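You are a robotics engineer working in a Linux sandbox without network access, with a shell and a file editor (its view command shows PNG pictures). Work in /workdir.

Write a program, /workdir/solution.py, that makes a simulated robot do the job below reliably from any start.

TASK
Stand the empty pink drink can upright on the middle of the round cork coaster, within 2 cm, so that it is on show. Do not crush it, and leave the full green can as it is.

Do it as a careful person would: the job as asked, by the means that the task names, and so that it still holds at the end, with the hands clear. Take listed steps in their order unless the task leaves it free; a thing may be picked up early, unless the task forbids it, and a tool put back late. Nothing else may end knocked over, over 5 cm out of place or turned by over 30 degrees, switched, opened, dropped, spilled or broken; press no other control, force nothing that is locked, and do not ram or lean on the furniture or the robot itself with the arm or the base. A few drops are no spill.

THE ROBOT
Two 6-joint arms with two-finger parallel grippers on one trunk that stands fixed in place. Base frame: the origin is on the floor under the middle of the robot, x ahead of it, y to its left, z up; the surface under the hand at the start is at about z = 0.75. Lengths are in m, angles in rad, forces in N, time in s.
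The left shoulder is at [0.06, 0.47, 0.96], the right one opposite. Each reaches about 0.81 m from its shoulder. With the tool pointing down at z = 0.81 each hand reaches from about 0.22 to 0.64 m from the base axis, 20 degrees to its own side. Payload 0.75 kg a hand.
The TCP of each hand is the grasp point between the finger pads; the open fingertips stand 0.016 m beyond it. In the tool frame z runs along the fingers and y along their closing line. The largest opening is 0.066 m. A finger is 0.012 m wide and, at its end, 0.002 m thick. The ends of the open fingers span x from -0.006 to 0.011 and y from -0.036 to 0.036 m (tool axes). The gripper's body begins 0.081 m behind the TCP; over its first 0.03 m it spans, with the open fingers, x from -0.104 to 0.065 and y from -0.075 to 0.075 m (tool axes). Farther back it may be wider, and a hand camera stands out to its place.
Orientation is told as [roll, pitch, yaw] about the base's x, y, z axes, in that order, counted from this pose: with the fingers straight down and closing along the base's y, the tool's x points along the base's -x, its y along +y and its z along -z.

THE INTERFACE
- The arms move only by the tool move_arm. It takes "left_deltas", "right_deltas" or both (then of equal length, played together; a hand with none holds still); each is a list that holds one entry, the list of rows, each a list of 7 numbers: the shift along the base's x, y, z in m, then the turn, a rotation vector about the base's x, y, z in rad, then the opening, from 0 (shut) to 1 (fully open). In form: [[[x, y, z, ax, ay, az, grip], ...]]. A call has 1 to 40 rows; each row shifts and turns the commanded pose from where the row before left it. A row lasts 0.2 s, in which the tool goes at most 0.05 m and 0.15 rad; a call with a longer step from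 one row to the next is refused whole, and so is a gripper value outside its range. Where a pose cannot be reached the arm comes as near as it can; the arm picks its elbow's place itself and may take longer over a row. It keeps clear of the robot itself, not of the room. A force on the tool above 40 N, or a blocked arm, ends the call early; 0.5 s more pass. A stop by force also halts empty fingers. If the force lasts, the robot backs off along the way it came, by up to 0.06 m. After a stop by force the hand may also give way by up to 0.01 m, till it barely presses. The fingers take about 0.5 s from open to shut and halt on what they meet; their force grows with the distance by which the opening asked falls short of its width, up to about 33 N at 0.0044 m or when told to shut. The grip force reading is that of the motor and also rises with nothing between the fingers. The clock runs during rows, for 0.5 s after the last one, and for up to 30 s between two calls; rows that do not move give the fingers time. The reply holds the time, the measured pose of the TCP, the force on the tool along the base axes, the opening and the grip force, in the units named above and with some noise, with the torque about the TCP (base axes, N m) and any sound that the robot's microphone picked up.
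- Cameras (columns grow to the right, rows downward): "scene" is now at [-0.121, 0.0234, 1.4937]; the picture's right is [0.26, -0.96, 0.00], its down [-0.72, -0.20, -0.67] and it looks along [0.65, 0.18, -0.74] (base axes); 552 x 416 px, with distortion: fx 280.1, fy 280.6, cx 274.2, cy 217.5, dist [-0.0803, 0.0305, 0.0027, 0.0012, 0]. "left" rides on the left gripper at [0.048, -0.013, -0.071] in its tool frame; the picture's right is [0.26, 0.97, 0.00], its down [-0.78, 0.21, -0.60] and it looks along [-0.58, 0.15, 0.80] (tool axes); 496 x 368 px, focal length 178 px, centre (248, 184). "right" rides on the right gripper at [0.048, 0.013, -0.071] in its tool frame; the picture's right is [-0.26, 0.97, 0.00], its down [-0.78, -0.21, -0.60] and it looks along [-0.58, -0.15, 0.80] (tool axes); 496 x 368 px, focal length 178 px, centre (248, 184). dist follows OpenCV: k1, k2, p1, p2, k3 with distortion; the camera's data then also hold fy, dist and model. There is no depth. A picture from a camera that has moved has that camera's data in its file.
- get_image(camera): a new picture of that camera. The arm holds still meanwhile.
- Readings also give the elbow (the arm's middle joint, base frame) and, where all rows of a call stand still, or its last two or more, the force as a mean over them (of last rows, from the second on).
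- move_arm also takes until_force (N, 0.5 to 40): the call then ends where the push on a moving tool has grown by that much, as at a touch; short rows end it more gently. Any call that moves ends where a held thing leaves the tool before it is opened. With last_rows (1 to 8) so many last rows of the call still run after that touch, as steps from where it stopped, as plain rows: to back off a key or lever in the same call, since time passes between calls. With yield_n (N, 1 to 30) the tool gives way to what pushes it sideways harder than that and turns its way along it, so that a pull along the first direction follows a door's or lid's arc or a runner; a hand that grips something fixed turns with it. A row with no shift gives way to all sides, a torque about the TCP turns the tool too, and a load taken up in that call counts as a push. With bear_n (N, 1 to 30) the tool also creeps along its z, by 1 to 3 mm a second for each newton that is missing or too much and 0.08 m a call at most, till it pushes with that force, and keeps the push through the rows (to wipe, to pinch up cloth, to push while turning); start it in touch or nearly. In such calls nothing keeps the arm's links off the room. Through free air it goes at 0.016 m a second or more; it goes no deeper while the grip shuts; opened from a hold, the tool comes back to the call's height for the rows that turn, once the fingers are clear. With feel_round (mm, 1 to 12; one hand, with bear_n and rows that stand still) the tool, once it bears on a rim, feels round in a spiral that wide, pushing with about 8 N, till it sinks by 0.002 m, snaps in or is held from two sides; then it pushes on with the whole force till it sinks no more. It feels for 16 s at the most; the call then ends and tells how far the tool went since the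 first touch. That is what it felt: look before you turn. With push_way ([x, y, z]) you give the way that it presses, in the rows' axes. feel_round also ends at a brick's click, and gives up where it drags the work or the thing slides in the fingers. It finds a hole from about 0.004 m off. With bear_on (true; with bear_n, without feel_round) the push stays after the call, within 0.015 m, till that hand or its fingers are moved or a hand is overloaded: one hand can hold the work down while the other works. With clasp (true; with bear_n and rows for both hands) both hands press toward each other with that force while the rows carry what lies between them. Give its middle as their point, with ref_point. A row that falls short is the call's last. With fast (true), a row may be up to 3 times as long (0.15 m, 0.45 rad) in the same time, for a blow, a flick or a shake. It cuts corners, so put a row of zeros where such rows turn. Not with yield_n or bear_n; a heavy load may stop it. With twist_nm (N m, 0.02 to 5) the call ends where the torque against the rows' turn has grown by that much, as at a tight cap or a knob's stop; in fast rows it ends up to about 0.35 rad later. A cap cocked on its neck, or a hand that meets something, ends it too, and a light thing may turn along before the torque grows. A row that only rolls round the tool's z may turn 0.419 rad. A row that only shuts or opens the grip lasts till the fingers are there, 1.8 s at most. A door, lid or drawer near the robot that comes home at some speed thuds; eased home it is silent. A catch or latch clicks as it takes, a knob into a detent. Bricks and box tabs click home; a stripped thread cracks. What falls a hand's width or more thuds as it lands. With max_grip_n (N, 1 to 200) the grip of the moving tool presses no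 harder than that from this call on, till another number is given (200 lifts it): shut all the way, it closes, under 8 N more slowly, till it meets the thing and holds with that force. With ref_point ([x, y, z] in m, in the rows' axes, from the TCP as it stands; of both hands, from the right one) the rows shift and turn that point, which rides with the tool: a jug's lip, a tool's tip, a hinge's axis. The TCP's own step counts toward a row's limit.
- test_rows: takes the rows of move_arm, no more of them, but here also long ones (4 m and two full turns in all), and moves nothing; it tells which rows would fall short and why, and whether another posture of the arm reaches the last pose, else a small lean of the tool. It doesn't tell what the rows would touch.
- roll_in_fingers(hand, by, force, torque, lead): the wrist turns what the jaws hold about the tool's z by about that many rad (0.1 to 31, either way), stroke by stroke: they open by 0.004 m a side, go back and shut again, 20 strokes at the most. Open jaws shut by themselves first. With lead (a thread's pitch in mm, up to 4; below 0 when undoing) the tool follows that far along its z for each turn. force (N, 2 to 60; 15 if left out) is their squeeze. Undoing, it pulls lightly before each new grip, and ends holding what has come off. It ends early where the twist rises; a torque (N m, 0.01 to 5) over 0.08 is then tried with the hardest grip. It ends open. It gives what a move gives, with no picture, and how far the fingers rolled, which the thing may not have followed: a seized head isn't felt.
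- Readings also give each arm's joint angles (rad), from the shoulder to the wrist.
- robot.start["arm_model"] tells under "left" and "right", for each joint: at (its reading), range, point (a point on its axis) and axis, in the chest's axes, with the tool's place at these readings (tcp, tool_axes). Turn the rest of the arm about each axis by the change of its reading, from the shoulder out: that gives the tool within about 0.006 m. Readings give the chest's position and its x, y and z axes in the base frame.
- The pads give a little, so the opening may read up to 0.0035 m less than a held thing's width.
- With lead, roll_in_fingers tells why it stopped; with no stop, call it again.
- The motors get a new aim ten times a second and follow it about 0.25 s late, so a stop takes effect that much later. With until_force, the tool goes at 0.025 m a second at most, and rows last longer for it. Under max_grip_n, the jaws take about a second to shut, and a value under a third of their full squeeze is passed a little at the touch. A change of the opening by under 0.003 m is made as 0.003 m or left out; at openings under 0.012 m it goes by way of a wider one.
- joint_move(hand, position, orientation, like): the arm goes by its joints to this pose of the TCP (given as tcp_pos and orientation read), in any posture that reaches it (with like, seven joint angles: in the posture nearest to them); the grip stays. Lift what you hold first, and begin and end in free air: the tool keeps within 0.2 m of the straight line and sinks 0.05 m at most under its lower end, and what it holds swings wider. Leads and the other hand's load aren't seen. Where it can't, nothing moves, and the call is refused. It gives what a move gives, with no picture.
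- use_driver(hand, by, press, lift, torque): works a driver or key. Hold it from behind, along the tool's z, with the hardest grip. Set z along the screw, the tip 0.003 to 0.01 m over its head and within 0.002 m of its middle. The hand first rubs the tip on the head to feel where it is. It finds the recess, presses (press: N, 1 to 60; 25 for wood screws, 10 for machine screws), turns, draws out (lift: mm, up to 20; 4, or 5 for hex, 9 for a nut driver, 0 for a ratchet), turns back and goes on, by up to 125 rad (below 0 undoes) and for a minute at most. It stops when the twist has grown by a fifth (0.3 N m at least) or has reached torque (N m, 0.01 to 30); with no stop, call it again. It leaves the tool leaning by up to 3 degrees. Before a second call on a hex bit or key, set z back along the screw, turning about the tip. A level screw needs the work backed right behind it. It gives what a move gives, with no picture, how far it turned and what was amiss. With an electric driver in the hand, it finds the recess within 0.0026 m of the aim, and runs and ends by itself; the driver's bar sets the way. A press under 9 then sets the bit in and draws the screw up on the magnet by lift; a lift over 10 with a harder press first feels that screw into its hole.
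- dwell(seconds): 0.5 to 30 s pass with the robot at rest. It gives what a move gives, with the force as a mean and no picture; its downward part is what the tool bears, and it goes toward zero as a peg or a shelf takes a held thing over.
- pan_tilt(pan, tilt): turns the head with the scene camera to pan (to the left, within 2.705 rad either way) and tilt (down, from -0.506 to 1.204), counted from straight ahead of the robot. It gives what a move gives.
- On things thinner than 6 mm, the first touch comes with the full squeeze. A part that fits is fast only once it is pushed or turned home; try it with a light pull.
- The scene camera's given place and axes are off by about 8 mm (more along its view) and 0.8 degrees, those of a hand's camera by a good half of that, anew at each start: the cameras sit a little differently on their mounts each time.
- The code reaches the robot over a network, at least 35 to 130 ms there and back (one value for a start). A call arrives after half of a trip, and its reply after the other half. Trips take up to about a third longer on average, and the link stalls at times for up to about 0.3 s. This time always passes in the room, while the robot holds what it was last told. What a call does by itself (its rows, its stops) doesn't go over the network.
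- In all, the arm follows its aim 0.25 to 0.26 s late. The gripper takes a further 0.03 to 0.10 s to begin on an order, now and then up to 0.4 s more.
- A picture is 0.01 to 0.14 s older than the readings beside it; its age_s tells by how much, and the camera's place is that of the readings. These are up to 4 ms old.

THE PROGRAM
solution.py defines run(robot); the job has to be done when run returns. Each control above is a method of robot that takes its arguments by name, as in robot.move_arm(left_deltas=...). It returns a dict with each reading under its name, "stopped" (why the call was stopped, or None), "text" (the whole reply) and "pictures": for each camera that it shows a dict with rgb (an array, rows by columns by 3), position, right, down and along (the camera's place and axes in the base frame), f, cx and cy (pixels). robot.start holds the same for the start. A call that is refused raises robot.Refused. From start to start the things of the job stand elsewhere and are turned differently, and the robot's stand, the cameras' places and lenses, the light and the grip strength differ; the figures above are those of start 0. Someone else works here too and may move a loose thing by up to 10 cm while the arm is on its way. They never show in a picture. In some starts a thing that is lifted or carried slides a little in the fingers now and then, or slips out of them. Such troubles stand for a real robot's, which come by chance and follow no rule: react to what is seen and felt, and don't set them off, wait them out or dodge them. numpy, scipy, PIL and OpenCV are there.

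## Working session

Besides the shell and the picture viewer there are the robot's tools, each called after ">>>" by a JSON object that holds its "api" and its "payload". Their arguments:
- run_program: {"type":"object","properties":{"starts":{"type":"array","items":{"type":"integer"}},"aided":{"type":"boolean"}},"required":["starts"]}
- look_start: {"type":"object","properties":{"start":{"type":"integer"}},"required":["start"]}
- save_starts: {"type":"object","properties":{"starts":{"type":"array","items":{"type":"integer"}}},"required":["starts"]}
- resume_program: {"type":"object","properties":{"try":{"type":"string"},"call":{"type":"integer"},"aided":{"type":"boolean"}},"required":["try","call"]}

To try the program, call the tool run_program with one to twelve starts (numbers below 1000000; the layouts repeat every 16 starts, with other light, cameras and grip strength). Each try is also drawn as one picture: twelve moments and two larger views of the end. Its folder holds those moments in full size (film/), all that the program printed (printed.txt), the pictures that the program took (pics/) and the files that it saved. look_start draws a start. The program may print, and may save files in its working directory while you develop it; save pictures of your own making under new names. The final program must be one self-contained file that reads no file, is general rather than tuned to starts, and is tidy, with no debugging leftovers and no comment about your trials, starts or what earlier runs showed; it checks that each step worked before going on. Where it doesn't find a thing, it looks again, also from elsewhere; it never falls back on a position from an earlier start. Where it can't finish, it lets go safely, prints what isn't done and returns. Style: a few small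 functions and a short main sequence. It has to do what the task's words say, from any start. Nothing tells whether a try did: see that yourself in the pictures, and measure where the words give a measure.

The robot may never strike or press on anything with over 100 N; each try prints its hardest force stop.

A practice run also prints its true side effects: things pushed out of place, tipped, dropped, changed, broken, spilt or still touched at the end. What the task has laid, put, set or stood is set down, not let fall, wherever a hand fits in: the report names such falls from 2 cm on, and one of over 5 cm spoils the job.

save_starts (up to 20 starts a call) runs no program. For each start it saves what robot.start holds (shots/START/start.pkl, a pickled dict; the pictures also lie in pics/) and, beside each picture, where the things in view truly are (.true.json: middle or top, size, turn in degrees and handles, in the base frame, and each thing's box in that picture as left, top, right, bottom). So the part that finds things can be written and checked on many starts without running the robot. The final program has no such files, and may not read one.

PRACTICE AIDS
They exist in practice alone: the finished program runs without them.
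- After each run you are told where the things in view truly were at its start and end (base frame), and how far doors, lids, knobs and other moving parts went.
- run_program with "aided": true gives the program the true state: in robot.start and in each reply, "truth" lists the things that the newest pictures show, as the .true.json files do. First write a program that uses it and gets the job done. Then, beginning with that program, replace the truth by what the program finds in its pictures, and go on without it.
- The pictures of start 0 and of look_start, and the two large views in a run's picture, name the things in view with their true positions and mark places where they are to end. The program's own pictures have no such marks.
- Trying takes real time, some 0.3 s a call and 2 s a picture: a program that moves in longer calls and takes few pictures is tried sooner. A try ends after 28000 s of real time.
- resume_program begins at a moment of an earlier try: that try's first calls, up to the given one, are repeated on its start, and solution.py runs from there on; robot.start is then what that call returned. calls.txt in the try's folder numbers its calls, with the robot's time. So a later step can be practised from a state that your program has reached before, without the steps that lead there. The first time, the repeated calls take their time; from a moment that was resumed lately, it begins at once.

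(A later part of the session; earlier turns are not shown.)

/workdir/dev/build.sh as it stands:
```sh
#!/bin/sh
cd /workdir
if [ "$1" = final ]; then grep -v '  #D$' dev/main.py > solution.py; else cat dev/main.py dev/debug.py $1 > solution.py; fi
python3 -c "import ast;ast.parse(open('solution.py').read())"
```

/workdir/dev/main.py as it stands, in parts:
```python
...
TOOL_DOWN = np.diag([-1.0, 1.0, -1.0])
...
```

>>> {"api": "run_program", "payload": {"starts": [168,169,170,171,172,173,174,175], "aided": true}}

```text
start 168: the program ran to its end; ended at 76 s after 66 calls; force stops 0; side effects: none; picture: runs/026_start168/film.png
truly, at the start (base frame, m): empty drink can middle [0.36, 0.046, 0.807], turned -170.0 degrees; coaster top [0.472, 0.247, 0.756], turned -19.0 degrees; coaster middle [0.472, 0.247, 0.753], turned -19.0 degrees; drink can middle [0.465, -0.155, 0.807], turned -90.0 degrees; blue phone middle [0.622, 0.305, 0.754], turned 11.0 degrees; buckle watch strap middle [0.623, 0.168, 0.752], turned to 0.9 degrees (shut -20.0, open 75.0); pen middle [0.583, 0.05, 0.755], turned -88.0 degrees; earbud case lid middle [0.605, -0.1, 0.771], turned to -0.0 degrees (shut 0.0, open 105.0); smart watch middle [0.625, 0.115, 0.755], turned 2.0 degrees; earbud case middle [0.605, -0.1, 0.758], turned -98.0 degrees; long watch strap middle [0.627, 0.05, 0.752], turned to 0.8 degrees (shut -20.0, open 75.0); blue pencil middle [0.629, 0.599, 0.819], turned -86.0 degrees; red usb stick middle [0.615, -0.176, 0.754], turned 45.0 degrees; yellow pencil middle [0.642, 0.598, 0.828], turned -86.0 degrees; pen pot middle [0.628, 0.585, 0.799], turned -90.0 degrees; desk lamp middle [0.546, 0.692, 0.955], turned 85.0 degrees
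truly, at the end (base frame, m): empty drink can middle [0.475, 0.244, 0.813], turned -139.0 degrees; coaster top [0.471, 0.247, 0.756], turned -19.0 degrees; socket block switch middle [0.378, -0.65, 0.791], turned to 7.0 degrees (shut -7.0, open 7.0); coaster middle [0.471, 0.247, 0.753], turned -19.0 degrees; drink can middle [0.465, -0.155, 0.807], turned -90.0 degrees; desk lamp middle [0.546, 0.692, 0.955], turned 85.0 degrees; mouse dock plug middle [0.534, -0.65, 0.805], turned -90.0 degrees; paint brush middle [0.617, -0.315, 0.758], turned -99.0 degrees; mouse dock lead middle [0.603, -0.557, 0.763]; blue phone middle [0.622, 0.305, 0.754], turned 11.0 degrees; blue pencil middle [0.629, 0.599, 0.819], turned -86.0 degrees; yellow pencil middle [0.642, 0.598, 0.828], turned -86.0 degrees; pen pot middle [0.628, 0.585, 0.799], turned -90.0 degrees
truly, parts that move: buckle watch strap turns from -20 (shut) to 75 (open) degrees: 0.9 at the start, 0.9 to 0.9 on the way, 0.9 at the end; earbud case lid turns from 0 (shut) to 105 (open) degrees: -0 at the start, -0 to -0 on the way, -0 at the end; long watch strap turns from -20 (shut) to 75 (open) degrees: 0.8 at the start, 0.8 to 0.8 on the way, 0.8 at the end; socket block switch turns from -7 (shut) to 7 (open) degrees: 7 at the start, 7 to 7 on the way, 7 at the end; control key slides from 0 (shut) to 4 (open) mm: -0 at the start, -0 to -0 on the way, -0 at the end; system key slides from 0 (shut) to 4 (open) mm: -0 at the start, -0 to -0 on the way, -0 at the end; alt key slides from 0 (shut) to 4 (open) mm: -0 at the start, -0 to -0 on the way, -0 at the end; shift key slides from 0 (shut) to 4 (open) mm: -0 at the start, -0 to -0 on the way, -0 at the end
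PLAN left cost 0.15 lean/turn [-0.15  0.  ] None
The pink can stands on the middle of the coaster.

start 169: the program ran to its end; ended at 77 s after 65 calls; force stops 0; side effects: none; picture: runs/026_start169/film.png
truly, at the start (base frame, m): empty drink can middle [0.297, -0.039, 0.807], turned 92.0 degrees; coaster top [0.365, 0.201, 0.756], turned -10.0 degrees; drink can middle [0.415, -0.169, 0.807], turned -90.0 degrees; earbud case lid middle [0.555, -0.15, 0.771], turned to -0.0 degrees (shut 0.0, open 105.0); pen middle [0.533, 0.0, 0.755], turned -88.0 degrees; coaster middle [0.365, 0.201, 0.753], turned -10.0 degrees; earbud case middle [0.555, -0.15, 0.758], turned -98.0 degrees; long watch strap middle [0.577, 0.0, 0.752], turned to 0.8 degrees (shut -20.0, open 75.0); blue phone middle [0.572, 0.255, 0.754], turned 11.0 degrees; red usb stick middle [0.565, -0.226, 0.754], turned 45.0 degrees; smart watch middle [0.575, 0.065, 0.755], turned 2.0 degrees; alt key middle [0.657, -0.095, 0.776], slid to -0.0 (shut 0.0, open 0.004); system key middle [0.658, -0.071, 0.776], slid to -0.0 (shut 0.0, open 0.004); control key middle [0.659, -0.048, 0.776], slid to -0.0 (shut 0.0, open 0.004); buckle watch strap middle [0.573, 0.118, 0.752], turned to 0.9 degrees (shut -20.0, open 75.0); space bar middle [0.654, -0.167, 0.776], slid to -0.0 (shut 0.0, open 0.004)
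truly, at the end (base frame, m): empty drink can middle [0.367, 0.199, 0.813], turned 116.0 degrees; drink can middle [0.415, -0.169, 0.807], turned -90.0 degrees; desk lamp middle [0.496, 0.642, 0.955], turned 85.0 degrees; coaster middle [0.365, 0.201, 0.753], turned -10.0 degrees; paint brush middle [0.567, -0.365, 0.758], turned -99.0 degrees; socket block switch middle [0.328, -0.7, 0.791], turned to 7.0 degrees (shut -7.0, open 7.0); yellow pencil middle [0.592, 0.548, 0.828], turned -86.0 degrees; pen pot middle [0.578, 0.535, 0.799], turned -90.0 degrees; blue phone middle [0.572, 0.255, 0.754], turned 11.0 degrees; red usb stick middle [0.565, -0.226, 0.754], turned 45.0 degrees; mouse dock plug middle [0.484, -0.7, 0.805], turned -90.0 degrees; mouse dock lead middle [0.553, -0.607, 0.763]; earbud case lid middle [0.555, -0.15, 0.771], turned to -0.0 degrees (shut 0.0, open 105.0); second control key middle [0.648, -0.309, 0.776], slid to -0.0 (shut 0.0, open 0.004); earbud case middle [0.555, -0.15, 0.758], turned -98.0 degrees; menu key middle [0.649, -0.286, 0.776], slid to -0.0 (shut 0.0, open 0.004)
truly, parts that move: earbud case lid turns from 0 (shut) to 105 (open) degrees: -0 at the start, -0 to -0 on the way, -0 at the end; long watch strap turns from -20 (shut) to 75 (open) degrees: 0.8 at the start, 0.8 to 0.8 on the way, 0.8 at the end; alt key slides from 0 (shut) to 4 (open) mm: -0 at the start, -0 to -0 on the way, -0 at the end; system key slides from 0 (shut) to 4 (open) mm: -0 at the start, -0 to -0 on the way, -0 at the end; control key slides from 0 (shut) to 4 (open) mm: -0 at the start, -0 to -0 on the way, -0 at the end; buckle watch strap turns from -20 (shut) to 75 (open) degrees: 0.9 at the start, 0.9 to 0.9 on the way, 0.9 at the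 end; space bar slides from 0 (shut) to 4 (open) mm: -0 at the start, -0 to -0 on the way, -0 at the end; socket block switch turns from -7 (shut) to 7 (open) degrees: 7 at the start, 7 to 7 on the way, 7 at the end
PLAN left cost 0.15 lean/turn [-0.15  0.  ] None
The pink can stands on the middle of the coaster.

start 170: the program ran to its end; ended at 70 s after 63 calls; force stops 0; side effects: none; picture: runs/026_start170/film.png
truly, at the start (base frame, m): empty drink can middle [0.556, -0.103, 0.807], turned 77.0 degrees; coaster top [0.43, 0.061, 0.756], turned 35.0 degrees; drink can middle [0.467, -0.25, 0.807], turned -90.0 degrees; coaster middle [0.43, 0.061, 0.753], turned 35.0 degrees; pen middle [0.633, 0.05, 0.755], turned -88.0 degrees; earbud case lid middle [0.655, -0.1, 0.771], turned to -0.0 degrees (shut 0.0, open 105.0); buckle watch strap middle [0.673, 0.168, 0.752], turned to 0.9 degrees (shut -20.0, open 75.0); smart watch middle [0.675, 0.115, 0.755], turned 2.0 degrees
truly, at the end (base frame, m): empty drink can middle [0.431, 0.064, 0.813], turned 98.0 degrees; coaster top [0.431, 0.059, 0.756], turned 35.0 degrees; drink can middle [0.467, -0.25, 0.807], turned -90.0 degrees; socket block switch middle [0.428, -0.65, 0.791], turned to 7.0 degrees (shut -7.0, open 7.0); desk lamp middle [0.596, 0.692, 0.955], turned 85.0 degrees; mouse dock plug middle [0.584, -0.65, 0.805], turned -90.0 degrees; coaster middle [0.431, 0.059, 0.753], turned 35.0 degrees
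truly, parts that move: earbud case lid turns from 0 (shut) to 105 (open) degrees: -0 at the start, -0 to -0 on the way, -0 at the end; buckle watch strap turns from -20 (shut) to 75 (open) degrees: 0.9 at the start, 0.9 to 0.9 on the way, 0.9 at the end; socket block switch turns from -7 (shut) to 7 (open) degrees: 7 at the start, 7 to 7 on the way, 7 at the end; space bar slides from 0 (shut) to 4 (open) mm: -0 at the start, -0 to -0 on the way, -0 at the end; second alt key slides from 0 (shut) to 4 (open) mm: -0 at the start, -0 to -0 on the way, -0 at the end; function key slides from 0 (shut) to 4 (open) mm: -0 at the start, -0 to -0 on the way, -0 at the end; long watch strap turns from -20 (shut) to 75 (open) degrees: 0.8 at the start, 0.8 to 0.8 on the way, 0.8 at the end; alt key slides from 0 (shut) to 4 (open) mm: -0 at the start, -0 to -0 on the way, -0 at the end
PLAN right cost 0.50 lean/turn [-0.5  0. ] None
The pink can stands on the middle of the coaster.

start 171: the program ran to its end; ended at 130 s after 117 calls; force stops 0; side effects: none; picture: runs/026_start171/film.png
truly, at the start (base frame, m): empty drink can middle [0.477, -0.102, 0.807], turned 23.0 degrees; coaster top [0.482, 0.076, 0.756], turned 76.0 degrees; socket block switch middle [0.378, -0.7, 0.791], turned to 7.0 degrees (shut -7.0, open 7.0); mouse dock plug middle [0.534, -0.7, 0.805], turned -90.0 degrees; coaster middle [0.482, 0.076, 0.753], turned 76.0 degrees; pen middle [0.583, 0.0, 0.755], turned -88.0 degrees; buckle watch strap middle [0.623, 0.118, 0.752], turned to 0.9 degrees (shut -20.0, open 75.0); smart watch middle [0.625, 0.065, 0.755], turned 2.0 degrees; blue phone middle [0.622, 0.255, 0.754], turned 11.0 degrees; mouse dock lead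 middle [0.603, -0.607, 0.763]; long watch strap middle [0.627, 0.0, 0.752], turned to 0.8 degrees (shut -20.0, open 75.0)
truly, at the end (base frame, m): empty drink can middle [0.478, 0.075, 0.813], turned 30.0 degrees; drink can middle [0.465, -0.235, 0.807], turned -90.0 degrees; desk lamp middle [0.546, 0.642, 0.955], turned 85.0 degrees; socket block switch middle [0.378, -0.7, 0.791], turned to 7.0 degrees (shut -7.0, open 7.0); blue pencil middle [0.629, 0.549, 0.819], turned -86.0 degrees; yellow pencil middle [0.642, 0.548, 0.828], turned -86.0 degrees; paint brush middle [0.617, -0.365, 0.758], turned -99.0 degrees; pen pot middle [0.628, 0.535, 0.799], turned -90.0 degrees; mouse dock plug middle [0.534, -0.7, 0.805], turned -90.0 degrees
truly, parts that move: socket block switch turns from -7 (shut) to 7 (open) degrees: 7 at the start, 7 to 7 on the way, 7 at the end; buckle watch strap turns from -20 (shut) to 75 (open) degrees: 0.9 at the start, 0.9 to 0.9 on the way, 0.9 at the end; long watch strap turns from -20 (shut) to 75 (open) degrees: 0.8 at the start, 0.8 to 0.8 on the way, 0.8 at the end; earbud case lid turns from 0 (shut) to 105 (open) degrees: -0 at the start, -0 to -0 on the way, -0 at the end; space bar slides from 0 (shut) to 4 (open) mm: -0 at the start, -0 to -0 on the way, -0 at the end; alt key slides from 0 (shut) to 4 (open) mm: -0 at the start, -0 to -0 on the way, -0 at the end; system key slides from 0 (shut) to 4 (open) mm: -0 at the start, -0 to -0 on the way, -0 at the end; second alt key slides from 0 (shut) to 4 (open) mm: -0 at the start, -0 to -0 on the way, -0 at the end
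PLAN right cost 0.94 lean/turn [-0.35  0.  ] [492.4 -24.5 750.0]
PLAN left cost 0.69 lean/turn [-0.5  0. ] None
The pink can stands on the middle of the coaster.

start 172: the program ran to its end; ended at 60 s after 56 calls; force stops 0; side effects: none; picture: runs/026_start172/film.png
truly, at the start (base frame, m): empty drink can middle [0.369, 0.076, 0.807], turned -82.0 degrees; coaster top [0.34, 0.202, 0.756], turned 128.0 degrees; mouse dock plug middle [0.484, -0.65, 0.805], turned -90.0 degrees; socket block switch middle [0.328, -0.65, 0.791], turned to 7.0 degrees (shut -7.0, open 7.0); mouse dock lead middle [0.553, -0.557, 0.763]; coaster middle [0.34, 0.202, 0.753], turned 128.0 degrees; blue phone middle [0.572, 0.305, 0.754], turned 11.0 degrees; paint brush middle [0.567, -0.315, 0.758], turned -99.0 degrees; blue pencil middle [0.579, 0.599, 0.819], turned -86.0 degrees; yellow pencil middle [0.592, 0.598, 0.828], turned -86.0 degrees; desk lamp middle [0.496, 0.692, 0.955], turned 85.0 degrees; pen pot middle [0.578, 0.585, 0.799], turned -90.0 degrees; white computer mouse middle [0.699, -0.359, 0.802], turned -97.0 degrees; secondary mouse button middle [0.725, -0.378, 0.821], slid to -0.0 (shut 0.0, open 0.001); buckle watch strap middle [0.573, 0.168, 0.752], turned to 0.9 degrees (shut -20.0, open 75.0); mouse charging dock middle [0.69, -0.365, 0.771], turned -97.0 degrees
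truly, at the end (base frame, m): empty drink can middle [0.34, 0.199, 0.813], turned -71.0 degrees; coaster middle [0.341, 0.201, 0.753], turned 129.0 degrees; socket block switch middle [0.328, -0.65, 0.791], turned to 7.0 degrees (shut -7.0, open 7.0); desk lamp middle [0.496, 0.692, 0.955], turned 85.0 degrees; mouse dock plug middle [0.484, -0.65, 0.805], turned -90.0 degrees; paint brush middle [0.567, -0.315, 0.758], turned -99.0 degrees; drink can middle [0.415, -0.089, 0.807], turned -90.0 degrees; mouse dock lead middle [0.553, -0.557, 0.763]; blue phone middle [0.572, 0.305, 0.754], turned 11.0 degrees; pen pot middle [0.578, 0.585, 0.799], turned -90.0 degrees; red usb stick middle [0.565, -0.176, 0.754], turned 45.0 degrees; second control key middle [0.648, -0.259, 0.776], slid to -0.0 (shut 0.0, open 0.004); buckle watch strap middle [0.573, 0.168, 0.752], turned to 0.9 degrees (shut -20.0, open 75.0)
truly, parts that move: socket block switch turns from -7 (shut) to 7 (open) degrees: 7 at the start, 7 to 7 on the way, 7 at the end; secondary mouse button slides from 0 (shut) to 1 (open) mm: -0 at the start, -0 to -0 on the way, -0 at the end; buckle watch strap turns from -20 (shut) to 75 (open) degrees: 0.9 at the start, 0.9 to 0.9 on the way, 0.9 at the end; desk lamp switch slides from 0 (shut) to 2 (open) mm: -0 at the start, -0 to -0 on the way, -0 at the end; long watch strap turns from -20 (shut) to 75 (open) degrees: 0.8 at the start, 0.8 to 0.8 on the way, 0.8 at the end; earbud case lid turns from 0 (shut) to 105 (open) degrees: -0 at the start, -0 to -0 on the way, -0 at the end; control key slides from 0 (shut) to 4 (open) mm: -0 at the start, -0 to -0 on the way, -0 at the end; system key slides from 0 (shut) to 4 (open) mm: -0 at the start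, -0 to -0 on the way, -0 at the end
PLAN left cost 0.15 lean/turn [-0.15  0.  ] None
The pink can stands on the middle of the coaster.

start 173: the program ran to its end; ended at 126 s after 115 calls; force stops 0; side effects: none; picture: runs/026_start173/film.png
truly, at the start (base frame, m): empty drink can middle [0.424, -0.131, 0.807], turned 67.0 degrees; coaster top [0.474, 0.087, 0.756], turned 12.0 degrees; drink can middle [0.514, -0.2, 0.807], turned -90.0 degrees; coaster middle [0.474, 0.087, 0.753], turned 12.0 degrees; red usb stick middle [0.615, -0.126, 0.754], turned 45.0 degrees; paint brush middle [0.617, -0.265, 0.758], turned -99.0 degrees; earbud case lid middle [0.605, -0.05, 0.771], turned to -0.0 degrees (shut 0.0, open 105.0); earbud case middle [0.605, -0.05, 0.758], turned -98.0 degrees; pen middle [0.583, 0.1, 0.755], turned -88.0 degrees; second control key middle [0.698, -0.209, 0.776], slid to -0.0 (shut 0.0, open 0.004); menu key middle [0.699, -0.185, 0.776], slid to -0.0 (shut 0.0, open 0.004); function key middle [0.7, -0.162, 0.776], slid to -0.0 (shut 0.0, open 0.004); second alt key middle [0.701, -0.138, 0.776], slid to -0.0 (shut 0.0, open 0.004); smart watch middle [0.625, 0.165, 0.755], turned 2.0 degrees; long watch strap middle [0.627, 0.1, 0.752], turned to 0.8 degrees (shut -20.0, open 75.0); second shift key middle [0.717, -0.196, 0.776], slid to -0.0 (shut 0.0, open 0.004)
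truly, at the end (base frame, m): empty drink can middle [0.474, 0.088, 0.813], turned 86.0 degrees; socket block switch middle [0.378, -0.6, 0.791], turned to 7.0 degrees (shut -7.0, open 7.0); drink can middle [0.514, -0.2, 0.807], turned -90.0 degrees; mouse dock plug middle [0.534, -0.6, 0.805], turned -90.0 degrees; mouse dock lead middle [0.603, -0.507, 0.763]; blue phone middle [0.622, 0.355, 0.754], turned 11.0 degrees; paint brush middle [0.617, -0.265, 0.758], turned -99.0 degrees; desk lamp middle [0.546, 0.742, 0.955], turned 85.0 degrees
truly, parts that move: earbud case lid turns from 0 (shut) to 105 (open) degrees: -0 at the start, -0 to -0 on the way, -0 at the end; second control key slides from 0 (shut) to 4 (open) mm: -0 at the start, -0 to -0 on the way, -0 at the end; menu key slides from 0 (shut) to 4 (open) mm: -0 at the start, -0 to -0 on the way, -0 at the end; function key slides from 0 (shut) to 4 (open) mm: -0 at the start, -0 to -0 on the way, -0 at the end; second alt key slides from 0 (shut) to 4 (open) mm: -0 at the start, -0 to -0 on the way, -0 at the end; long watch strap turns from -20 (shut) to 75 (open) degrees: 0.8 at the start, 0.8 to 0.8 on the way, 0.8 at the end; second shift key slides from 0 (shut) to 4 (open) mm: -0 at the start, -0 to -0 on the way, -0 at the end; slash key slides from 0 (shut) to 4 (open) mm: -0 at the start, -0 to -0 on the way, -0 at the end
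PLAN right cost 0.72 lean/turn [-0.3  0. ] [467.2 -10.6 750.0]
PLAN left cost 0.40 lean/turn [-0.4  0. ] None
The pink can stands on the middle of the coaster.

start 174: the program ran to its end; ended at 61 s after 56 calls; force stops 0; side effects: none; picture: runs/026_start174/film.png
truly, at the start (base frame, m): empty drink can middle [0.382, 0.092, 0.807], turned -73.0 degrees; coaster top [0.398, 0.222, 0.756], turned 4.0 degrees; mouse dock plug middle [0.484, -0.7, 0.805], turned -90.0 degrees; socket block switch middle [0.328, -0.7, 0.791], turned to 7.0 degrees (shut -7.0, open 7.0); mouse dock lead middle [0.553, -0.607, 0.763]; coaster middle [0.398, 0.222, 0.753], turned 4.0 degrees; blue phone middle [0.572, 0.255, 0.754], turned 11.0 degrees; paint brush middle [0.567, -0.365, 0.758], turned -99.0 degrees; pen pot middle [0.578, 0.535, 0.799], turned -90.0 degrees; desk lamp middle [0.496, 0.642, 0.955], turned 85.0 degrees; buckle watch strap middle [0.573, 0.118, 0.752], turned to 0.9 degrees (shut -20.0, open 75.0); white computer mouse middle [0.699, -0.409, 0.802], turned -97.0 degrees; secondary mouse button middle [0.725, -0.428, 0.821], slid to -0.0 (shut 0.0, open 0.001); mouse charging dock middle [0.69, -0.415, 0.771], turned -97.0 degrees; primary mouse button middle [0.729, -0.397, 0.821], slid to -0.0 (shut 0.0, open 0.001); smart watch middle [0.575, 0.065, 0.755], turned 2.0 degrees
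truly, at the end (base frame, m): empty drink can middle [0.397, 0.222, 0.813], turned -62.0 degrees; drink can middle [0.415, -0.17, 0.807], turned -90.0 degrees; coaster middle [0.399, 0.222, 0.753], turned 4.0 degrees; desk lamp middle [0.496, 0.642, 0.955], turned 85.0 degrees; paint brush middle [0.567, -0.365, 0.758], turned -99.0 degrees; socket block switch middle [0.328, -0.7, 0.791], turned to 7.0 degrees (shut -7.0, open 7.0); blue pencil middle [0.579, 0.549, 0.819], turned -86.0 degrees; yellow pencil middle [0.592, 0.548, 0.828], turned -86.0 degrees; pen pot middle [0.578, 0.535, 0.799], turned -90.0 degrees; blue phone middle [0.572, 0.255, 0.754], turned 11.0 degrees; mouse dock plug middle [0.484, -0.7, 0.805], turned -90.0 degrees; red usb stick middle [0.565, -0.226, 0.754], turned 45.0 degrees; mouse dock lead middle [0.553, -0.607, 0.763]; earbud case lid middle [0.555, -0.15, 0.771], turned to -0.0 degrees (shut 0.0, open 105.0); second control key middle [0.648, -0.309, 0.776], slid to -0.0 (shut 0.0, open 0.004); earbud case middle [0.555, -0.15, 0.758], turned -98.0 degrees
truly, parts that move: socket block switch turns from -7 (shut) to 7 (open) degrees: 7 at the start, 7 to 7 on the way, 7 at the end; buckle watch strap turns from -20 (shut) to 75 (open) degrees: 0.9 at the start, 0.9 to 0.9 on the way, 0.9 at the end; secondary mouse button slides from 0 (shut) to 1 (open) mm: -0 at the start, -0 to -0 on the way, -0 at the end; primary mouse button slides from 0 (shut) to 1 (open) mm: -0 at the start, -0 to -0 on the way, -0 at the end; desk lamp switch slides from 0 (shut) to 2 (open) mm: -0 at the start, -0 to -0 on the way, -0 at the end; second control key slides from 0 (shut) to 4 (open) mm: -0 at the start, -0 to -0 on the way, -0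 at the end; earbud case lid turns from 0 (shut) to 105 (open) degrees: -0 at the start, -0 to -0 on the way, -0 at the end; long watch strap turns from -20 (shut) to 75 (open) degrees: 0.8 at the start, 0.8 to 0.8 on the way, 0.8 at the end
PLAN left cost 0.15 lean/turn [-0.15  0.  ] None
The pink can stands on the middle of the coaster.

start 175: the program ran to its end; ended at 67 s after 64 calls; force stops 0; side effects: none; picture: runs/026_start175/film.png
truly, at the start (base frame, m): empty drink can middle [0.372, 0.102, 0.807], turned 106.0 degrees; coaster top [0.436, 0.34, 0.756], turned 14.0 degrees; mouse dock plug middle [0.484, -0.6, 0.805], turned -90.0 degrees; socket block switch middle [0.328, -0.6, 0.791], turned to 7.0 degrees (shut -7.0, open 7.0); mouse dock lead middle [0.553, -0.507, 0.763]; coaster middle [0.436, 0.34, 0.753], turned 14.0 degrees; blue phone middle [0.572, 0.355, 0.754], turned 11.0 degrees; desk lamp middle [0.496, 0.742, 0.955], turned 85.0 degrees; yellow pencil middle [0.592, 0.648, 0.828], turned -86.0 degrees; pen pot middle [0.578, 0.635, 0.799], turned -90.0 degrees; paint brush middle [0.567, -0.265, 0.758], turned -99.0 degrees; buckle watch strap middle [0.573, 0.218, 0.752], turned to 0.9 degrees (shut -20.0, open 75.0); white computer mouse middle [0.699, -0.309, 0.802], turned -97.0 degrees; secondary mouse button middle [0.725, -0.328, 0.821], slid to -0.0 (shut 0.0, open 0.001); smart watch middle [0.575, 0.165, 0.755], turned 2.0 degrees; mouse charging dock middle [0.69, -0.315, 0.771], turned -97.0 degrees
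truly, at the end (base frame, m): empty drink can middle [0.436, 0.338, 0.813], turned 134.0 degrees; coaster top [0.436, 0.339, 0.756], turned 14.0 degrees; socket block switch middle [0.328, -0.6, 0.791], turned to 7.0 degrees (shut -7.0, open 7.0); coaster middle [0.436, 0.339, 0.753], turned 14.0 degrees; mouse dock plug middle [0.484, -0.6, 0.805], turned -90.0 degrees; drink can middle [0.415, -0.143, 0.807], turned -90.0 degrees; mouse dock lead middle [0.553, -0.507, 0.763]; blue phone middle [0.572, 0.355, 0.754], turned 11.0 degrees; paint brush middle [0.567, -0.265, 0.758], turned -99.0 degrees; desk lamp middle [0.496, 0.742, 0.955], turned 85.0 degrees; buckle watch strap middle [0.573, 0.218, 0.752], turned to 0.9 degrees (shut -20.0, open 75.0); blue pencil middle [0.579, 0.649, 0.819], turned -86.0 degrees; yellow pencil middle [0.592, 0.648, 0.828], turned -86.0 degrees; pen pot middle [0.578, 0.635, 0.799], turned -90.0 degrees; smart watch middle [0.575, 0.165, 0.755], turned 2.0 degrees
truly, parts that move: socket block switch turns from -7 (shut) to 7 (open) degrees: 7 at the start, 7 to 7 on the way, 7 at the end; buckle watch strap turns from -20 (shut) to 75 (open) degrees: 0.9 at the start, 0.9 to 0.9 on the way, 0.9 at the end; secondary mouse button slides from 0 (shut) to 1 (open) mm: -0 at the start, -0 to -0 on the way, -0 at the end; primary mouse button slides from 0 (shut) to 1 (open) mm: -0 at the start, -0 to -0 on the way, -0 at the end; long watch strap turns from -20 (shut) to 75 (open) degrees: 0.8 at the start, 0.8 to 0.8 on the way, 0.8 at the end; earbud case lid turns from 0 (shut) to 105 (open) degrees: -0 at the start, -0 to -0 on the way, -0 at the end; shift key slides from 0 (shut) to 4 (open) mm: -0 at the start, -0 to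 -0 on the way, -0 at the end; control key slides from 0 (shut) to 4 (open) mm: -0 at the start, -0 to -0 on the way, -0 at the end
PLAN left cost 0.15 lean/turn [-0.15  0.  ] None
The pink can stands on the middle of the coaster.
```

```bash
cd /workdir && python3 dev/report.py 26 26; cut -c1-200 runs/025_start162/log.txt
```

```text
026_start168 plans 1 straddle 6 held 11 cNone 1 nip ['1'] mingap 64.3 maxtilt 2 maxF 21 scene (7.3 -1.9) []
026_start169 plans 1 straddle 6 held 12 cNone 3 nip ['1'] mingap 63.5 maxtilt 2 maxF 23 scene (4.3 -1.2) []
026_start170 plans 1 straddle 6 held 10 cNone 0 nip ['1'] mingap 64.8 maxtilt 4 maxF 34 scene (3.2 4.8) []
026_start171 plans 2 straddle 14 held 13 cNone 2 nip ['1', '1'] mingap 63.2 maxtilt 3 maxF 32 scene (-0.8 -1.1) []
026_start172 plans 1 straddle 6 held 8 cNone 1 nip ['1'] mingap 63.8 maxtilt 3 maxF 22 scene (1.6 -1.1) []
026_start173 plans 2 straddle 12 held 14 cNone 5 nip ['1', '1'] mingap 63.5 maxtilt 3 maxF 32 scene (4.4 0.8) []
026_start174 plans 1 straddle 6 held 8 cNone 0 nip ['1'] mingap 63.6 maxtilt 4 maxF 20 scene (0.5 0.9) []
026_start175 plans 1 straddle 6 held 12 cNone 2 nip ['1'] mingap 63.4 maxtilt 1 maxF 17 scene (1.9 0.3) []
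survey can=[396.7 -22.3 750.0] coaster=[387.5 234.0 750.0] green=[432.0 -208.0 750.0] | cal 0.97 [1.6 2.2 -4.6];cal 0.94 [-4.8 2.3 -2.5];pink can 0.75 0.70;coaster 1.00 0.95;green 0.66
PLAN left cost 0.25 lean/turn [-0.25  0.  ] None
straddle 0 can=[390.7 -6.8 750.8]/[-1.8 -1.8] off(x -27.3 y -3.8 d -52.6) gap 65.9/0.0 F[-13 20 -5] t12 TRUE[385 -16 807] 0 rel 3 | cal 1.00 [1.5 2.1 -4.6];pink can 0.74 0.92
straddle 1 can=[426.6 -24.2 749.3]/[-1.9 -1.7] off(x -39.4 y 19.3 d -35.9) gap 65.9/0.0 F[-13 22 -4] t13 TRUE[409 -26 808] 0 rel 3 | cal 0.99 [1.9 2.5 -4.5];pink can 0.77 0.91
SETBACK the can is no longer where it was
risen gap 65.9/0.2 F[18 -28 8] t18 TRUE[464 -48 807] 0 rel 0 | 
survey can=[475.8 -53.1 750.0] coaster=[388.0 235.5 750.0] green=[432.0 -208.0 750.0] | pink can 0.76 0.83;coaster 1.00 0.97;green 0.66
PLAN right cost 0.67 lean/turn [-0.3  0. ] [462.0 -7.5 750.0]
straddle 0 can=[461.4 -55.1 747.8]/[1.8 0.5] off(x -41.2 y 6.9 d -55.3) gap 65.9/0.0 F[-14 -14 -2] t27 TRUE[464 -48 807] 0 rel 3 | cal 0.93 [-4.8 1.9 -2.4];pink can 0.76 0.89
straddle 1 can=[461.3 -54.7 752.0]/[1.9 0.3] off(x -2.3 y 0.3 d -28.9) gap 65.9/0.0 F[-17 -18 -3] t28 TRUE[464 -48 807] 0 rel 1 | cal 0.93 [-4.7 1.8 -2.5];pink can 0.73 0.89
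straddle 2 can=[462.3 -53.8 750.8]/[1.8 0.3] off(x -1.2 y -2.0 d -13.5) gap 65.9/0.0 F[-14 -13 0] t31 TRUE[464 -48 807] 0 rel 1 | cal 0.94 [-4.5 1.7 -2.5];pink can 0.74 0.91
straddle 3 can=[463.2 -54.0 750.8]/[1.7 0.4] off(x 0.1 y 1.2 d 2.9) gap 65.9/0.0 F[5 5 7] t34 TRUE[464 -48 807] 0 rel 2 | cal 0.96 [-4.5 1.9 -2.4];pink can 0.74 0.91
straddle 4 can=[463.8 -53.5 750.5]/[1.7 0.2] off(x -1.0 y 0.1 d 17.9) gap 65.9/0.0 F[4 4 6] t36 TRUE[464 -48 807] 0 rel 2 | cal 0.93 [-4.5 1.8 -2.4];pink can 0.80 0.94
straddle 5 can=[464.5 -51.9 749.9]/[1.4 0.2] off(x -1.2 y 0.1 d 44.2) gap 65.9/0.0 F[5 3 6] t39 TRUE[464 -47 807] 0 rel 3 | cal 0.96 [-4.5 1.9 -2.3];pink can 0.98 1.00
shut can=[464.7 -51.4 748.8]/[1.6 0.4] off(x -1.7 y 0.0 d 44.2) gap 65.0/4.5 F[6 5 7] t42 TRUE[464 -46 807] 0 rel 3 | pink can 0.98 1.00
held can=[469.5 -47.7 772.3]/[0.2 -1.0] off(x -2.3 y -0.0 d 44.4) aim=[464.7 -51.4 767.8] gap 65.0/4.9 F[16 17 -4] t46 TRUE[467 -44 832] 2 rel 3 | pink can 0.96 1.00
coaster coaster=None | coaster 0.72 0.57
held can=[457.3 -20.4 768.4]/[1.4 0.3] off(x -2.2 y 0.0 d 44.7) aim=[457.3 -20.3 767.8] gap 65.0/4.5 F[-19 -23 -1] t49 TRUE[456 -15 827] 0 rel 3 | pink can 0.97 1.00
coaster coaster=[382.2 243.9 746.2]/[1.4 0.5] | coaster 0.74 0.89
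held can=[452.1 -7.3 768.1]/[1.8 0.3] off(x -2.1 y -0.0 d 44.9) aim=[450.9 -5.9 767.8] gap 65.0/4.5 F[-19 -23 -2] t51 TRUE[451 -2 826] 0 rel 3 | pink can 0.97 1.00
coaster coaster=[383.7 237.6 750.1]/[1.5 0.3] | coaster 0.74 0.83
held can=[450.6 -3.1 753.2]/[1.4 0.2] off(x -2.1 y -0.0 d 44.9) aim=[450.9 -5.9 753.8] gap 65.0/4.9 F[-4 -4 3] t54 TRUE[449 2 811] 0 rel 3 | pink can 0.97 0.98
held can=[450.2 -4.4 749.3]/[1.6 0.3] off(x -2.1 y 0.1 d 46.5) aim=[450.9 -5.9 746.8] gap 65.0/4.9 F[-2 1 6] t57 TRUE[449 1 807] 0 rel 3 | pink can 0.98 1.00
NIP 1 0.065
sliding can=[450.9 -5.8 750.2]/[1.6 0.2] off(x -2.0 y -0.1 d 41.4) gap 65.9/0.2 F[7 7 -4] t66 TRUE[450 0 807] 0 rel 7 | cal 0.97 [-4.5 1.9 -2.3];pink can 0.96 1.00
sliding can=[450.7 -6.2 750.5]/[0.9 1.3] off(x -0.6 y -0.3 d 20.4) gap 65.9/0.0 F[10 11 -5] t70 TRUE[449 1 808] 1 rel 8 | cal 0.96 [-4.7 2.1 -2.2];pink can 0.78 0.94
sliding can=[449.8 -6.5 751.1]/[1.1 1.1] off(x -1.3 y -2.0 d 11.3) gap 65.9/0.0 F[-3 -2 -10] t72 TRUE[450 1 808] 1 rel 8 | cal 0.99 [-4.8 2.2 -2.2];pink can 0.75 0.91
sliding can=[449.5 -7.2 752.4]/[1.7 0.6] off(x 1.2 y -1.8 d -2.9) gap 65.9/0.0 F[-3 -3 -9] t74 TRUE[450 0 807] 0 rel 8 | cal 1.00 [-4.8 2.1 -2.3];pink can 0.72 0.91
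risen gap 65.9/0.0 F[25 29 7] t78 TRUE[450 0 807] 0 rel 8 | 
survey can=[461.5 -5.5 750.0] coaster=[388.1 234.6 750.0] green=[432.0 -208.0 750.0] | pink can 0.78 0.78;coaster 1.00 0.97;green 0.65
PLAN left cost 0.35 lean/turn [-0.35  0.  ] None
straddle 0 can=[455.1 7.6 747.6]/[-1.6 -1.9] off(x -32.7 y -5.5 d -53.6) gap 65.9/0.1 F[-15 18 -4] t88 TRUE[450 0 807] 0 rel 5 | cal 1.00 [1.8 2.4 -4.5];pink can 0.74 0.91
straddle 1 can=[455.9 7.3 748.8]/[-1.5 -2.1] off(x -5.8 y 1.2 d -30.9) gap 65.9/0.1 F[-16 21 -4] t89 TRUE[450 0 807] 0 rel 6 | cal 1.00 [1.8 2.4 -4.4];pink can 0.74 0.91
straddle 2 can=[455.4 6.6 749.0]/[-1.5 -2.2] off(x -0.7 y 1.2 d -13.3) gap 65.9/0.1 F[-7 7 2] t92 TRUE[450 0 807] 0 rel 5 | cal 1.00 [1.8 2.4 -4.4];pink can 0.72 0.92
straddle 3 can=[455.5 5.7 748.5]/[-1.5 -2.1] off(x -1.0 y -0.4 d 3.1) gap 65.9/0.1 F[-5 5 2] t95 TRUE[450 0 807] 0 rel 5 | cal 1.00 [1.9 2.4 -4.4];pink can 0.75 0.92
straddle 4 can=[455.3 5.1 747.9]/[-1.4 -2.1] off(x -0.6 y -0.2 d 16.6) gap 65.9/0.1 F[2 -5 6] t97 TRUE[451 0 807] 0 rel 6 | cal 1.00 [1.8 2.4 -4.4];pink can 0.77 0.90
straddle 5 can=[455.3 4.3 747.8]/[-1.7 -1.8] off(x -0.4 y -0.1 d 43.3) gap 65.9/0.0 F[4 -5 5] t100 TRUE[451 1 807] 0 rel 7 | cal 1.00 [1.7 2.3 -4.4];pink can 0.96 0.96
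shut can=[456.2 4.2 747.1]/[-1.5 -2.1] off(x -1.2 y 0.0 d 43.2) gap 64.6/4.8 F[1 -1 6] t102 TRUE[452 1 807] 0 rel 7 | pink can 0.98 1.00
held can=[461.6 -1.6 769.5]/[-4.1 0.5] off(x -3.1 y -0.2 d 45.9) aim=[456.2 4.2 766.1] gap 64.3/3.8 F[-2 2 -8] t107 TRUE[455 -2 830] 4 rel 10 | pink can 0.96 0.94
coaster coaster=None | coaster 0.00 0.00
held can=[450.6 27.4 769.7]/[-1.2 -1.8] off(x -3.0 y -0.1 d 46.1) aim=[452.4 27.0 766.1] gap 64.3/4.0 F[6 -8 -4] t109 TRUE[447 24 830] 0 rel 9 | pink can 0.97 0.98
coaster coaster=None | coaster 0.00 0.00
held can=[441.0 57.1 765.2]/[-1.3 -2.5] off(x -3.0 y -0.1 d 46.1) aim=[441.7 56.1 766.1] gap 64.3/3.8 F[17 -19 -3] t111 TRUE[437 53 825] 0 rel 9 | pink can 0.97 0.96
coaster coaster=None | coaster 0.00 0.00
held can=[432.3 85.0 768.2]/[-1.6 -2.1] off(x -3.0 y -0.1 d 46.2) aim=[432.1 85.8 766.1] gap 64.3/3.8 F[15 -16 -2] t113 TRUE[428 82 828] 0 rel 10 | pink can 0.96 0.98
coaster coaster=None | coaster 0.00 0.00
held can=[425.4 114.3 768.7]/[-1.7 -2.0] off(x -3.0 y -0.1 d 46.0) aim=[423.4 113.7 766.1] gap 64.3/3.6 F[14 -15 -4] t115 TRUE[421 111 829] 1 rel 9 | pink can 0.96 0.98
coaster coaster=None | coaster 0.43 0.57
held can=[415.8 141.9 768.3]/[-1.6 -2.1] off(x -3.1 y -0.1 d 46.0) aim=[416.1 142.8 766.1] gap 64.3/3.9 F[13 -14 -3] t116 TRUE[412 139 828] 0 rel 10 | pink can 0.95 0.98
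coaster coaster=[389.5 251.8 750.5]/[-1.4 -2.4] | coaster 0.96 0.96
held can=[410.1 171.0 771.8]/[-1.7 -2.1] off(x -3.0 y -0.0 d 46.1) aim=[408.8 171.1 769.5] gap 64.3/3.6 F[7 -7 -6] t118 TRUE[406 168 831] 1 rel 9 | pink can 0.93 0.98
coaster coaster=[388.0 252.2 749.5]/[-1.3 -2.1] | coaster 0.97 0.97
held can=[401.9 200.1 770.6]/[-1.2 -2.2] off(x -3.1 y -0.1 d 46.0) aim=[402.2 199.9 768.5] gap 64.3/3.8 F[12 -12 -4] t120 TRUE[398 197 830] 0 rel 9 | pink can 0.95 0.98
coaster coaster=[386.8 251.1 748.1]/[-1.5 -2.4] | coaster 0.92 1.00
held can=[394.2 226.8 769.0]/[-2.1 -1.8] off(x -2.9 y -0.1 d 46.5) aim=[393.4 228.9 767.1] gap 64.3/4.1 F[12 -10 -3] t122 TRUE[390 224 828] 1 rel 10 | pink can 0.96 0.98
coaster coaster=[385.7 250.3 747.3]/[-1.6 -1.9] | coaster 0.78 1.00
held can=[385.8 251.9 767.0]/[-1.6 -2.5] off(x -3.3 y -0.0 d 46.0) aim=[385.7 250.3 766.3] gap 64.3/3.7 F[13 -10 -3] t124 TRUE[382 249 826] 1 rel 10 | pink can 0.96 0.96
coaster coaster=[384.3 249.9 746.6]/[-1.1 -1.9] | coaster 0.79 1.00
held can=[385.6 248.0 761.3]/[-2.1 -1.5] off(x -3.3 y -0.1 d 45.9) aim=[384.3 249.9 757.6] gap 64.3/4.1 F[1 0 5] t127 TRUE[382 246 821] 1 rel 10 | pink can 0.96 0.96
held can=[384.6 249.1 754.0]/[-0.9 -1.8] off(x -4.1 y -0.0 d 48.0) aim=[384.3 249.9 750.6] gap 64.2/3.8 F[-2 2 8] t129 TRUE[381 247 813] 0 rel 11 | pink can 0.97 0.96
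NIP 1 0.0642
NIP 7 0.0642
NIP 1 0.0635
sliding can=[383.7 249.6 754.8]/[-1.2 -2.2] off(x -5.1 y 0.5 d 38.6) gap 65.9/0.1 F[-3 2 -10] t145 TRUE[381 246 814] 0 rel 12 | cal 1.00 [1.8 2.4 -4.3];pink can 0.92 0.94
sliding can=[383.7 250.2 755.0]/[-1.4 -2.6] off(x -2.1 y 0.6 d 23.7) gap 65.9/0.0 F[0 -1 -9] t147 TRUE[380 246 814] 1 rel -12 | cal 1.00 [1.8 2.4 -4.3];pink can 0.87 0.92
sliding can=[382.4 251.9 754.8]/[-1.0 -2.6] off(x -3.3 y 1.1 d 13.4) gap 65.9/0.0 F[-2 2 -11] t149 TRUE[379 246 814] 0 rel -9 | cal 1.00 [1.7 2.3 -4.4];pink can 0.73 0.86
sliding can=[382.4 252.8 754.2]/[-0.6 -2.5] off(x -1.6 y 1.3 d -2.2) gap 65.9/0.1 F[-2 2 -11] t151 TRUE[379 247 813] 0 rel -10 | cal 1.00 [1.7 2.3 -4.4];pink can 0.74 0.88
risen gap 65.9/0.0 F[0 2 -10] t155 TRUE[379 247 813] 0 rel -10 | 
survey can=[385.8 237.9 756.0] coaster=[387.1 236.1 750.0] green=[432.0 -208.0 750.0] | pink can 0.74 0.72;coaster 0.94 0.95;green 0.68
The pink can stands on the middle of the coaster.
```

```bash
cd /workdir && cat > dev/exp12.py <<'EOF'

LEAN, TURN = np.reshape(np.meshgrid(np.arange(0.8, 0.91, 0.05), [0, -0.4, 0.4, -0.8, 0.8]), (2, -1))
ATTITUDES = Rotation.from_euler("yz", np.c_[-LEAN, TURN]).as_matrix() @ TOOL_DOWN
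EOF
dev/build.sh dev/exp12.py
```

```text
(no output)
```

>>> {"api": "run_program", "payload": {"starts": [186,187,181], "aided": true}}

```text
start 186: the program ran to its end; ended at 78 s after 69 calls; force stops 0; side effects: none; picture: runs/027_start186/film.png
truly, at the start (base frame, m): empty drink can middle [0.556, -0.103, 0.807], turned 77.0 degrees; coaster top [0.43, 0.061, 0.756], turned 35.0 degrees; drink can middle [0.467, -0.25, 0.807], turned -90.0 degrees; coaster middle [0.43, 0.061, 0.753], turned 35.0 degrees; earbud case lid middle [0.655, -0.1, 0.771], turned to -0.0 degrees (shut 0.0, open 105.0); red usb stick middle [0.665, -0.176, 0.754], turned 45.0 degrees; paint brush middle [0.667, -0.315, 0.758], turned -99.0 degrees; pen middle [0.633, 0.05, 0.755], turned -88.0 degrees; smart watch middle [0.675, 0.115, 0.755], turned 2.0 degrees; buckle watch strap middle [0.673, 0.168, 0.752], turned to 0.9 degrees (shut -20.0, open 75.0); second alt key middle [0.751, -0.188, 0.776], slid to -0.0 (shut 0.0, open 0.004); function key middle [0.75, -0.212, 0.776], slid to -0.0 (shut 0.0, open 0.004); menu key middle [0.749, -0.236, 0.776], slid to -0.0 (shut 0.0, open 0.004); second control key middle [0.748, -0.259, 0.776], slid to -0.0 (shut 0.0, open 0.004); space bar middle [0.754, -0.117, 0.776], slid to -0.0 (shut 0.0, open 0.004)
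truly, at the end (base frame, m): empty drink can middle [0.43, 0.066, 0.813], turned 91.0 degrees; coaster top [0.43, 0.06, 0.756], turned 35.0 degrees; drink can middle [0.467, -0.25, 0.807], turned -90.0 degrees; socket block switch middle [0.428, -0.65, 0.791], turned to 7.0 degrees (shut -7.0, open 7.0); desk lamp middle [0.596, 0.692, 0.955], turned 85.0 degrees; mouse dock plug middle [0.584, -0.65, 0.805], turned -90.0 degrees; coaster middle [0.43, 0.06, 0.753], turned 35.0 degrees
truly, parts that move: earbud case lid turns from 0 (shut) to 105 (open) degrees: -0 at the start, -0 to -0 on the way, -0 at the end; buckle watch strap turns from -20 (shut) to 75 (open) degrees: 0.9 at the start, 0.9 to 0.9 on the way, 0.9 at the end; second alt key slides from 0 (shut) to 4 (open) mm: -0 at the start, -0 to -0 on the way, -0 at the end; function key slides from 0 (shut) to 4 (open) mm: -0 at the start, -0 to -0 on the way, -0 at the end; menu key slides from 0 (shut) to 4 (open) mm: -0 at the start, -0 to -0 on the way, -0 at the end; second control key slides from 0 (shut) to 4 (open) mm: -0 at the start, -0 to -0 on the way, -0 at the end; space bar slides from 0 (shut) to 4 (open) mm: -0 at the start, -0 to -0 on the way, -0 at the end; socket block switch turns from -7 (shut) to 7 (open) degrees: 7 at the start, 7 to 7 on the way, 7 at the end
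PLAN right cost 1.70 lean/turn [-0.8  0. ] None
The pink can stands on the middle of the coaster.

start 187: the program ran to its end; ended at 76 s after 62 calls; force stops 0; side effects: none; picture: runs/027_start187/film.png
truly, at the start (base frame, m): empty drink can middle [0.477, -0.102, 0.807], turned 23.0 degrees; coaster top [0.482, 0.076, 0.756], turned 76.0 degrees; drink can middle [0.465, -0.235, 0.807], turned -90.0 degrees; coaster middle [0.482, 0.076, 0.753], turned 76.0 degrees; earbud case lid middle [0.605, -0.15, 0.771], turned to -0.0 degrees (shut 0.0, open 105.0); earbud case middle [0.605, -0.15, 0.758], turned -98.0 degrees; red usb stick middle [0.615, -0.226, 0.754], turned 45.0 degrees; pen middle [0.583, 0.0, 0.755], turned -88.0 degrees; long watch strap middle [0.627, 0.0, 0.752], turned to 0.8 degrees (shut -20.0, open 75.0)
truly, at the end (base frame, m): empty drink can middle [0.482, 0.078, 0.813], turned 30.0 degrees; coaster top [0.483, 0.077, 0.756], turned 75.0 degrees; drink can middle [0.465, -0.235, 0.807], turned -90.0 degrees; desk lamp middle [0.546, 0.642, 0.955], turned 85.0 degrees; socket block switch middle [0.378, -0.7, 0.791], turned to 7.0 degrees (shut -7.0, open 7.0); blue pencil middle [0.629, 0.549, 0.819], turned -86.0 degrees; yellow pencil middle [0.642, 0.548, 0.828], turned -86.0 degrees; pen pot middle [0.628, 0.535, 0.799], turned -90.0 degrees; paint brush middle [0.617, -0.365, 0.758], turned -99.0 degrees; blue phone middle [0.622, 0.255, 0.754], turned 11.0 degrees; mouse dock plug middle [0.534, -0.7, 0.805], turned -90.0 degrees
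truly, parts that move: earbud case lid turns from 0 (shut) to 105 (open) degrees: -0 at the start, -0 to -0 on the way, -0 at the end; long watch strap turns from -20 (shut) to 75 (open) degrees: 0.8 at the start, 0.8 to 0.8 on the way, 0.8 at the end; socket block switch turns from -7 (shut) to 7 (open) degrees: 7 at the start, 7 to 7 on the way, 7 at the end; space bar slides from 0 (shut) to 4 (open) mm: -0 at the start, -0 to -0 on the way, -0 at the end; alt key slides from 0 (shut) to 4 (open) mm: -0 at the start, -0 to -0 on the way, -0 at the end; system key slides from 0 (shut) to 4 (open) mm: -0 at the start, -0 to -0 on the way, -0 at the end; second alt key slides from 0 (shut) to 4 (open) mm: -0 at the start, -0 to -0 on the way, -0 at the end; control key slides from 0 (shut) to 4 (open) mm: -0 at the start, -0 to -0 on the way, -0 at the end
PLAN right cost 1.74 lean/turn [-0.8  0. ] None
SETBACK the can is no longer where it was
PLAN right cost 1.70 lean/turn [-0.8  0. ] None
The pink can stands on the middle of the coaster.

start 181: the program ran to its end; ended at 300 s after 255 calls; force stops 5, the hardest at 50 N; side effects: none; picture: runs/027_start181/film.png
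truly, at the start (base frame, m): empty drink can middle [0.486, -0.107, 0.807], turned 105.0 degrees; coaster top [0.435, 0.193, 0.756], turned 19.0 degrees; coaster middle [0.435, 0.193, 0.753], turned 19.0 degrees; drink can middle [0.396, -0.2, 0.807], turned -90.0 degrees; pen middle [0.583, 0.1, 0.755], turned -88.0 degrees; smart watch middle [0.625, 0.165, 0.755], turned 2.0 degrees; long watch strap middle [0.627, 0.1, 0.752], turned to 0.8 degrees (shut -20.0, open 75.0); buckle watch strap middle [0.623, 0.218, 0.752], turned to 0.9 degrees (shut -20.0, open 75.0); earbud case lid middle [0.605, -0.05, 0.771], turned to -0.0 degrees (shut 0.0, open 105.0); earbud case middle [0.605, -0.05, 0.758], turned -98.0 degrees; blue phone middle [0.622, 0.355, 0.754], turned 11.0 degrees
truly, at the end (base frame, m): empty drink can middle [0.432, 0.201, 0.813], turned 139.0 degrees; coaster top [0.435, 0.192, 0.756], turned 19.0 degrees; drink can middle [0.395, -0.199, 0.807], turned -96.0 degrees; socket block switch middle [0.378, -0.6, 0.791], turned to 7.0 degrees (shut -7.0, open 7.0); coaster middle [0.435, 0.192, 0.753], turned 19.0 degrees; mouse dock plug middle [0.534, -0.6, 0.805], turned -90.0 degrees; blue phone middle [0.622, 0.355, 0.754], turned 11.0 degrees; mouse dock lead middle [0.603, -0.507, 0.763]; paint brush middle [0.617, -0.265, 0.758], turned -99.0 degrees; desk lamp middle [0.546, 0.742, 0.955], turned 85.0 degrees
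truly, parts that move: long watch strap turns from -20 (shut) to 75 (open) degrees: 0.8 at the start, 0.8 to 0.8 on the way, 0.8 at the end; buckle watch strap turns from -20 (shut) to 75 (open) degrees: 0.9 at the start, 0.9 to 0.9 on the way, 0.9 at the end; earbud case lid turns from 0 (shut) to 105 (open) degrees: -0 at the start, -0 to -0 on the way, -0 at the end; socket block switch turns from -7 (shut) to 7 (open) degrees: 7 at the start, 7 to 7 on the way, 7 at the end; space bar slides from 0 (shut) to 4 (open) mm: -0 at the start, -0 to -0 on the way, -0 at the end; second alt key slides from 0 (shut) to 4 (open) mm: -0 at the start, -0 to -0 on the way, -0 at the end; alt key slides from 0 (shut) to 4 (open) mm: -0 at the start, -0 to -0 on the way, -0 at the end; function key slides from 0 (shut) to 4 (open) mm: -0 at the start, -0 to -0 on the way, -0 at the end
PLAN left cost 1.90 lean/turn [-0.85  0.  ] None
SETBACK the can is no longer where it was
PLAN right cost 2.98 lean/turn [-0.8  0.4] [468.6 -60.3 750.0]
SETBACK stop: stopped in row 6 (right hand): the force on the tool passed its limit at 40 N (the readings are from after the stop); the commanded pose
SETBACK the hand was stopped on its way to the can
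PLAN right cost 3.03 lean/turn [-0.8  0.4] [471.1 -62.2 750.0]
SETBACK stop: stopped in row 3 (right hand): the force on the tool passed its limit at 46 N (the readings are from after the stop); the commanded pose
SETBACK the hand was stopped on its way to the can
PLAN right cost 3.03 lean/turn [-0.8  0.4] [472.7 -62.5 750.0]
SETBACK stop: stopped in row 4 (right hand): the force on the tool passed its limit at 47 N (the readings are from after the stop); the commanded pose
SETBACK the hand was stopped on its way to the can
PLAN right cost 3.03 lean/turn [-0.8  0.4] [475.7 -63.5 750.0]
SETBACK stop: stopped in row 4 (right hand): the force on the tool passed its limit at 50 N (the readings are from after the stop); the commanded pose
SETBACK the hand was stopped on its way to the can
PLAN right cost 3.03 lean/turn [-0.8  0.4] [479.4 -65.8 750.0]
SETBACK stop: stopped in row 6 (right hand): the force on the tool passed its limit at 40 N (the readings are from after the stop); the commanded pose
SETBACK the hand was stopped on its way to the can
PLAN right cost 2.95 lean/turn [-0.8 -0.8] [485.7 -86.9 750.0]
PLAN left cost 1.70 lean/turn [-0.8  0. ] None
The pink can stands on the middle of the coaster.
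```

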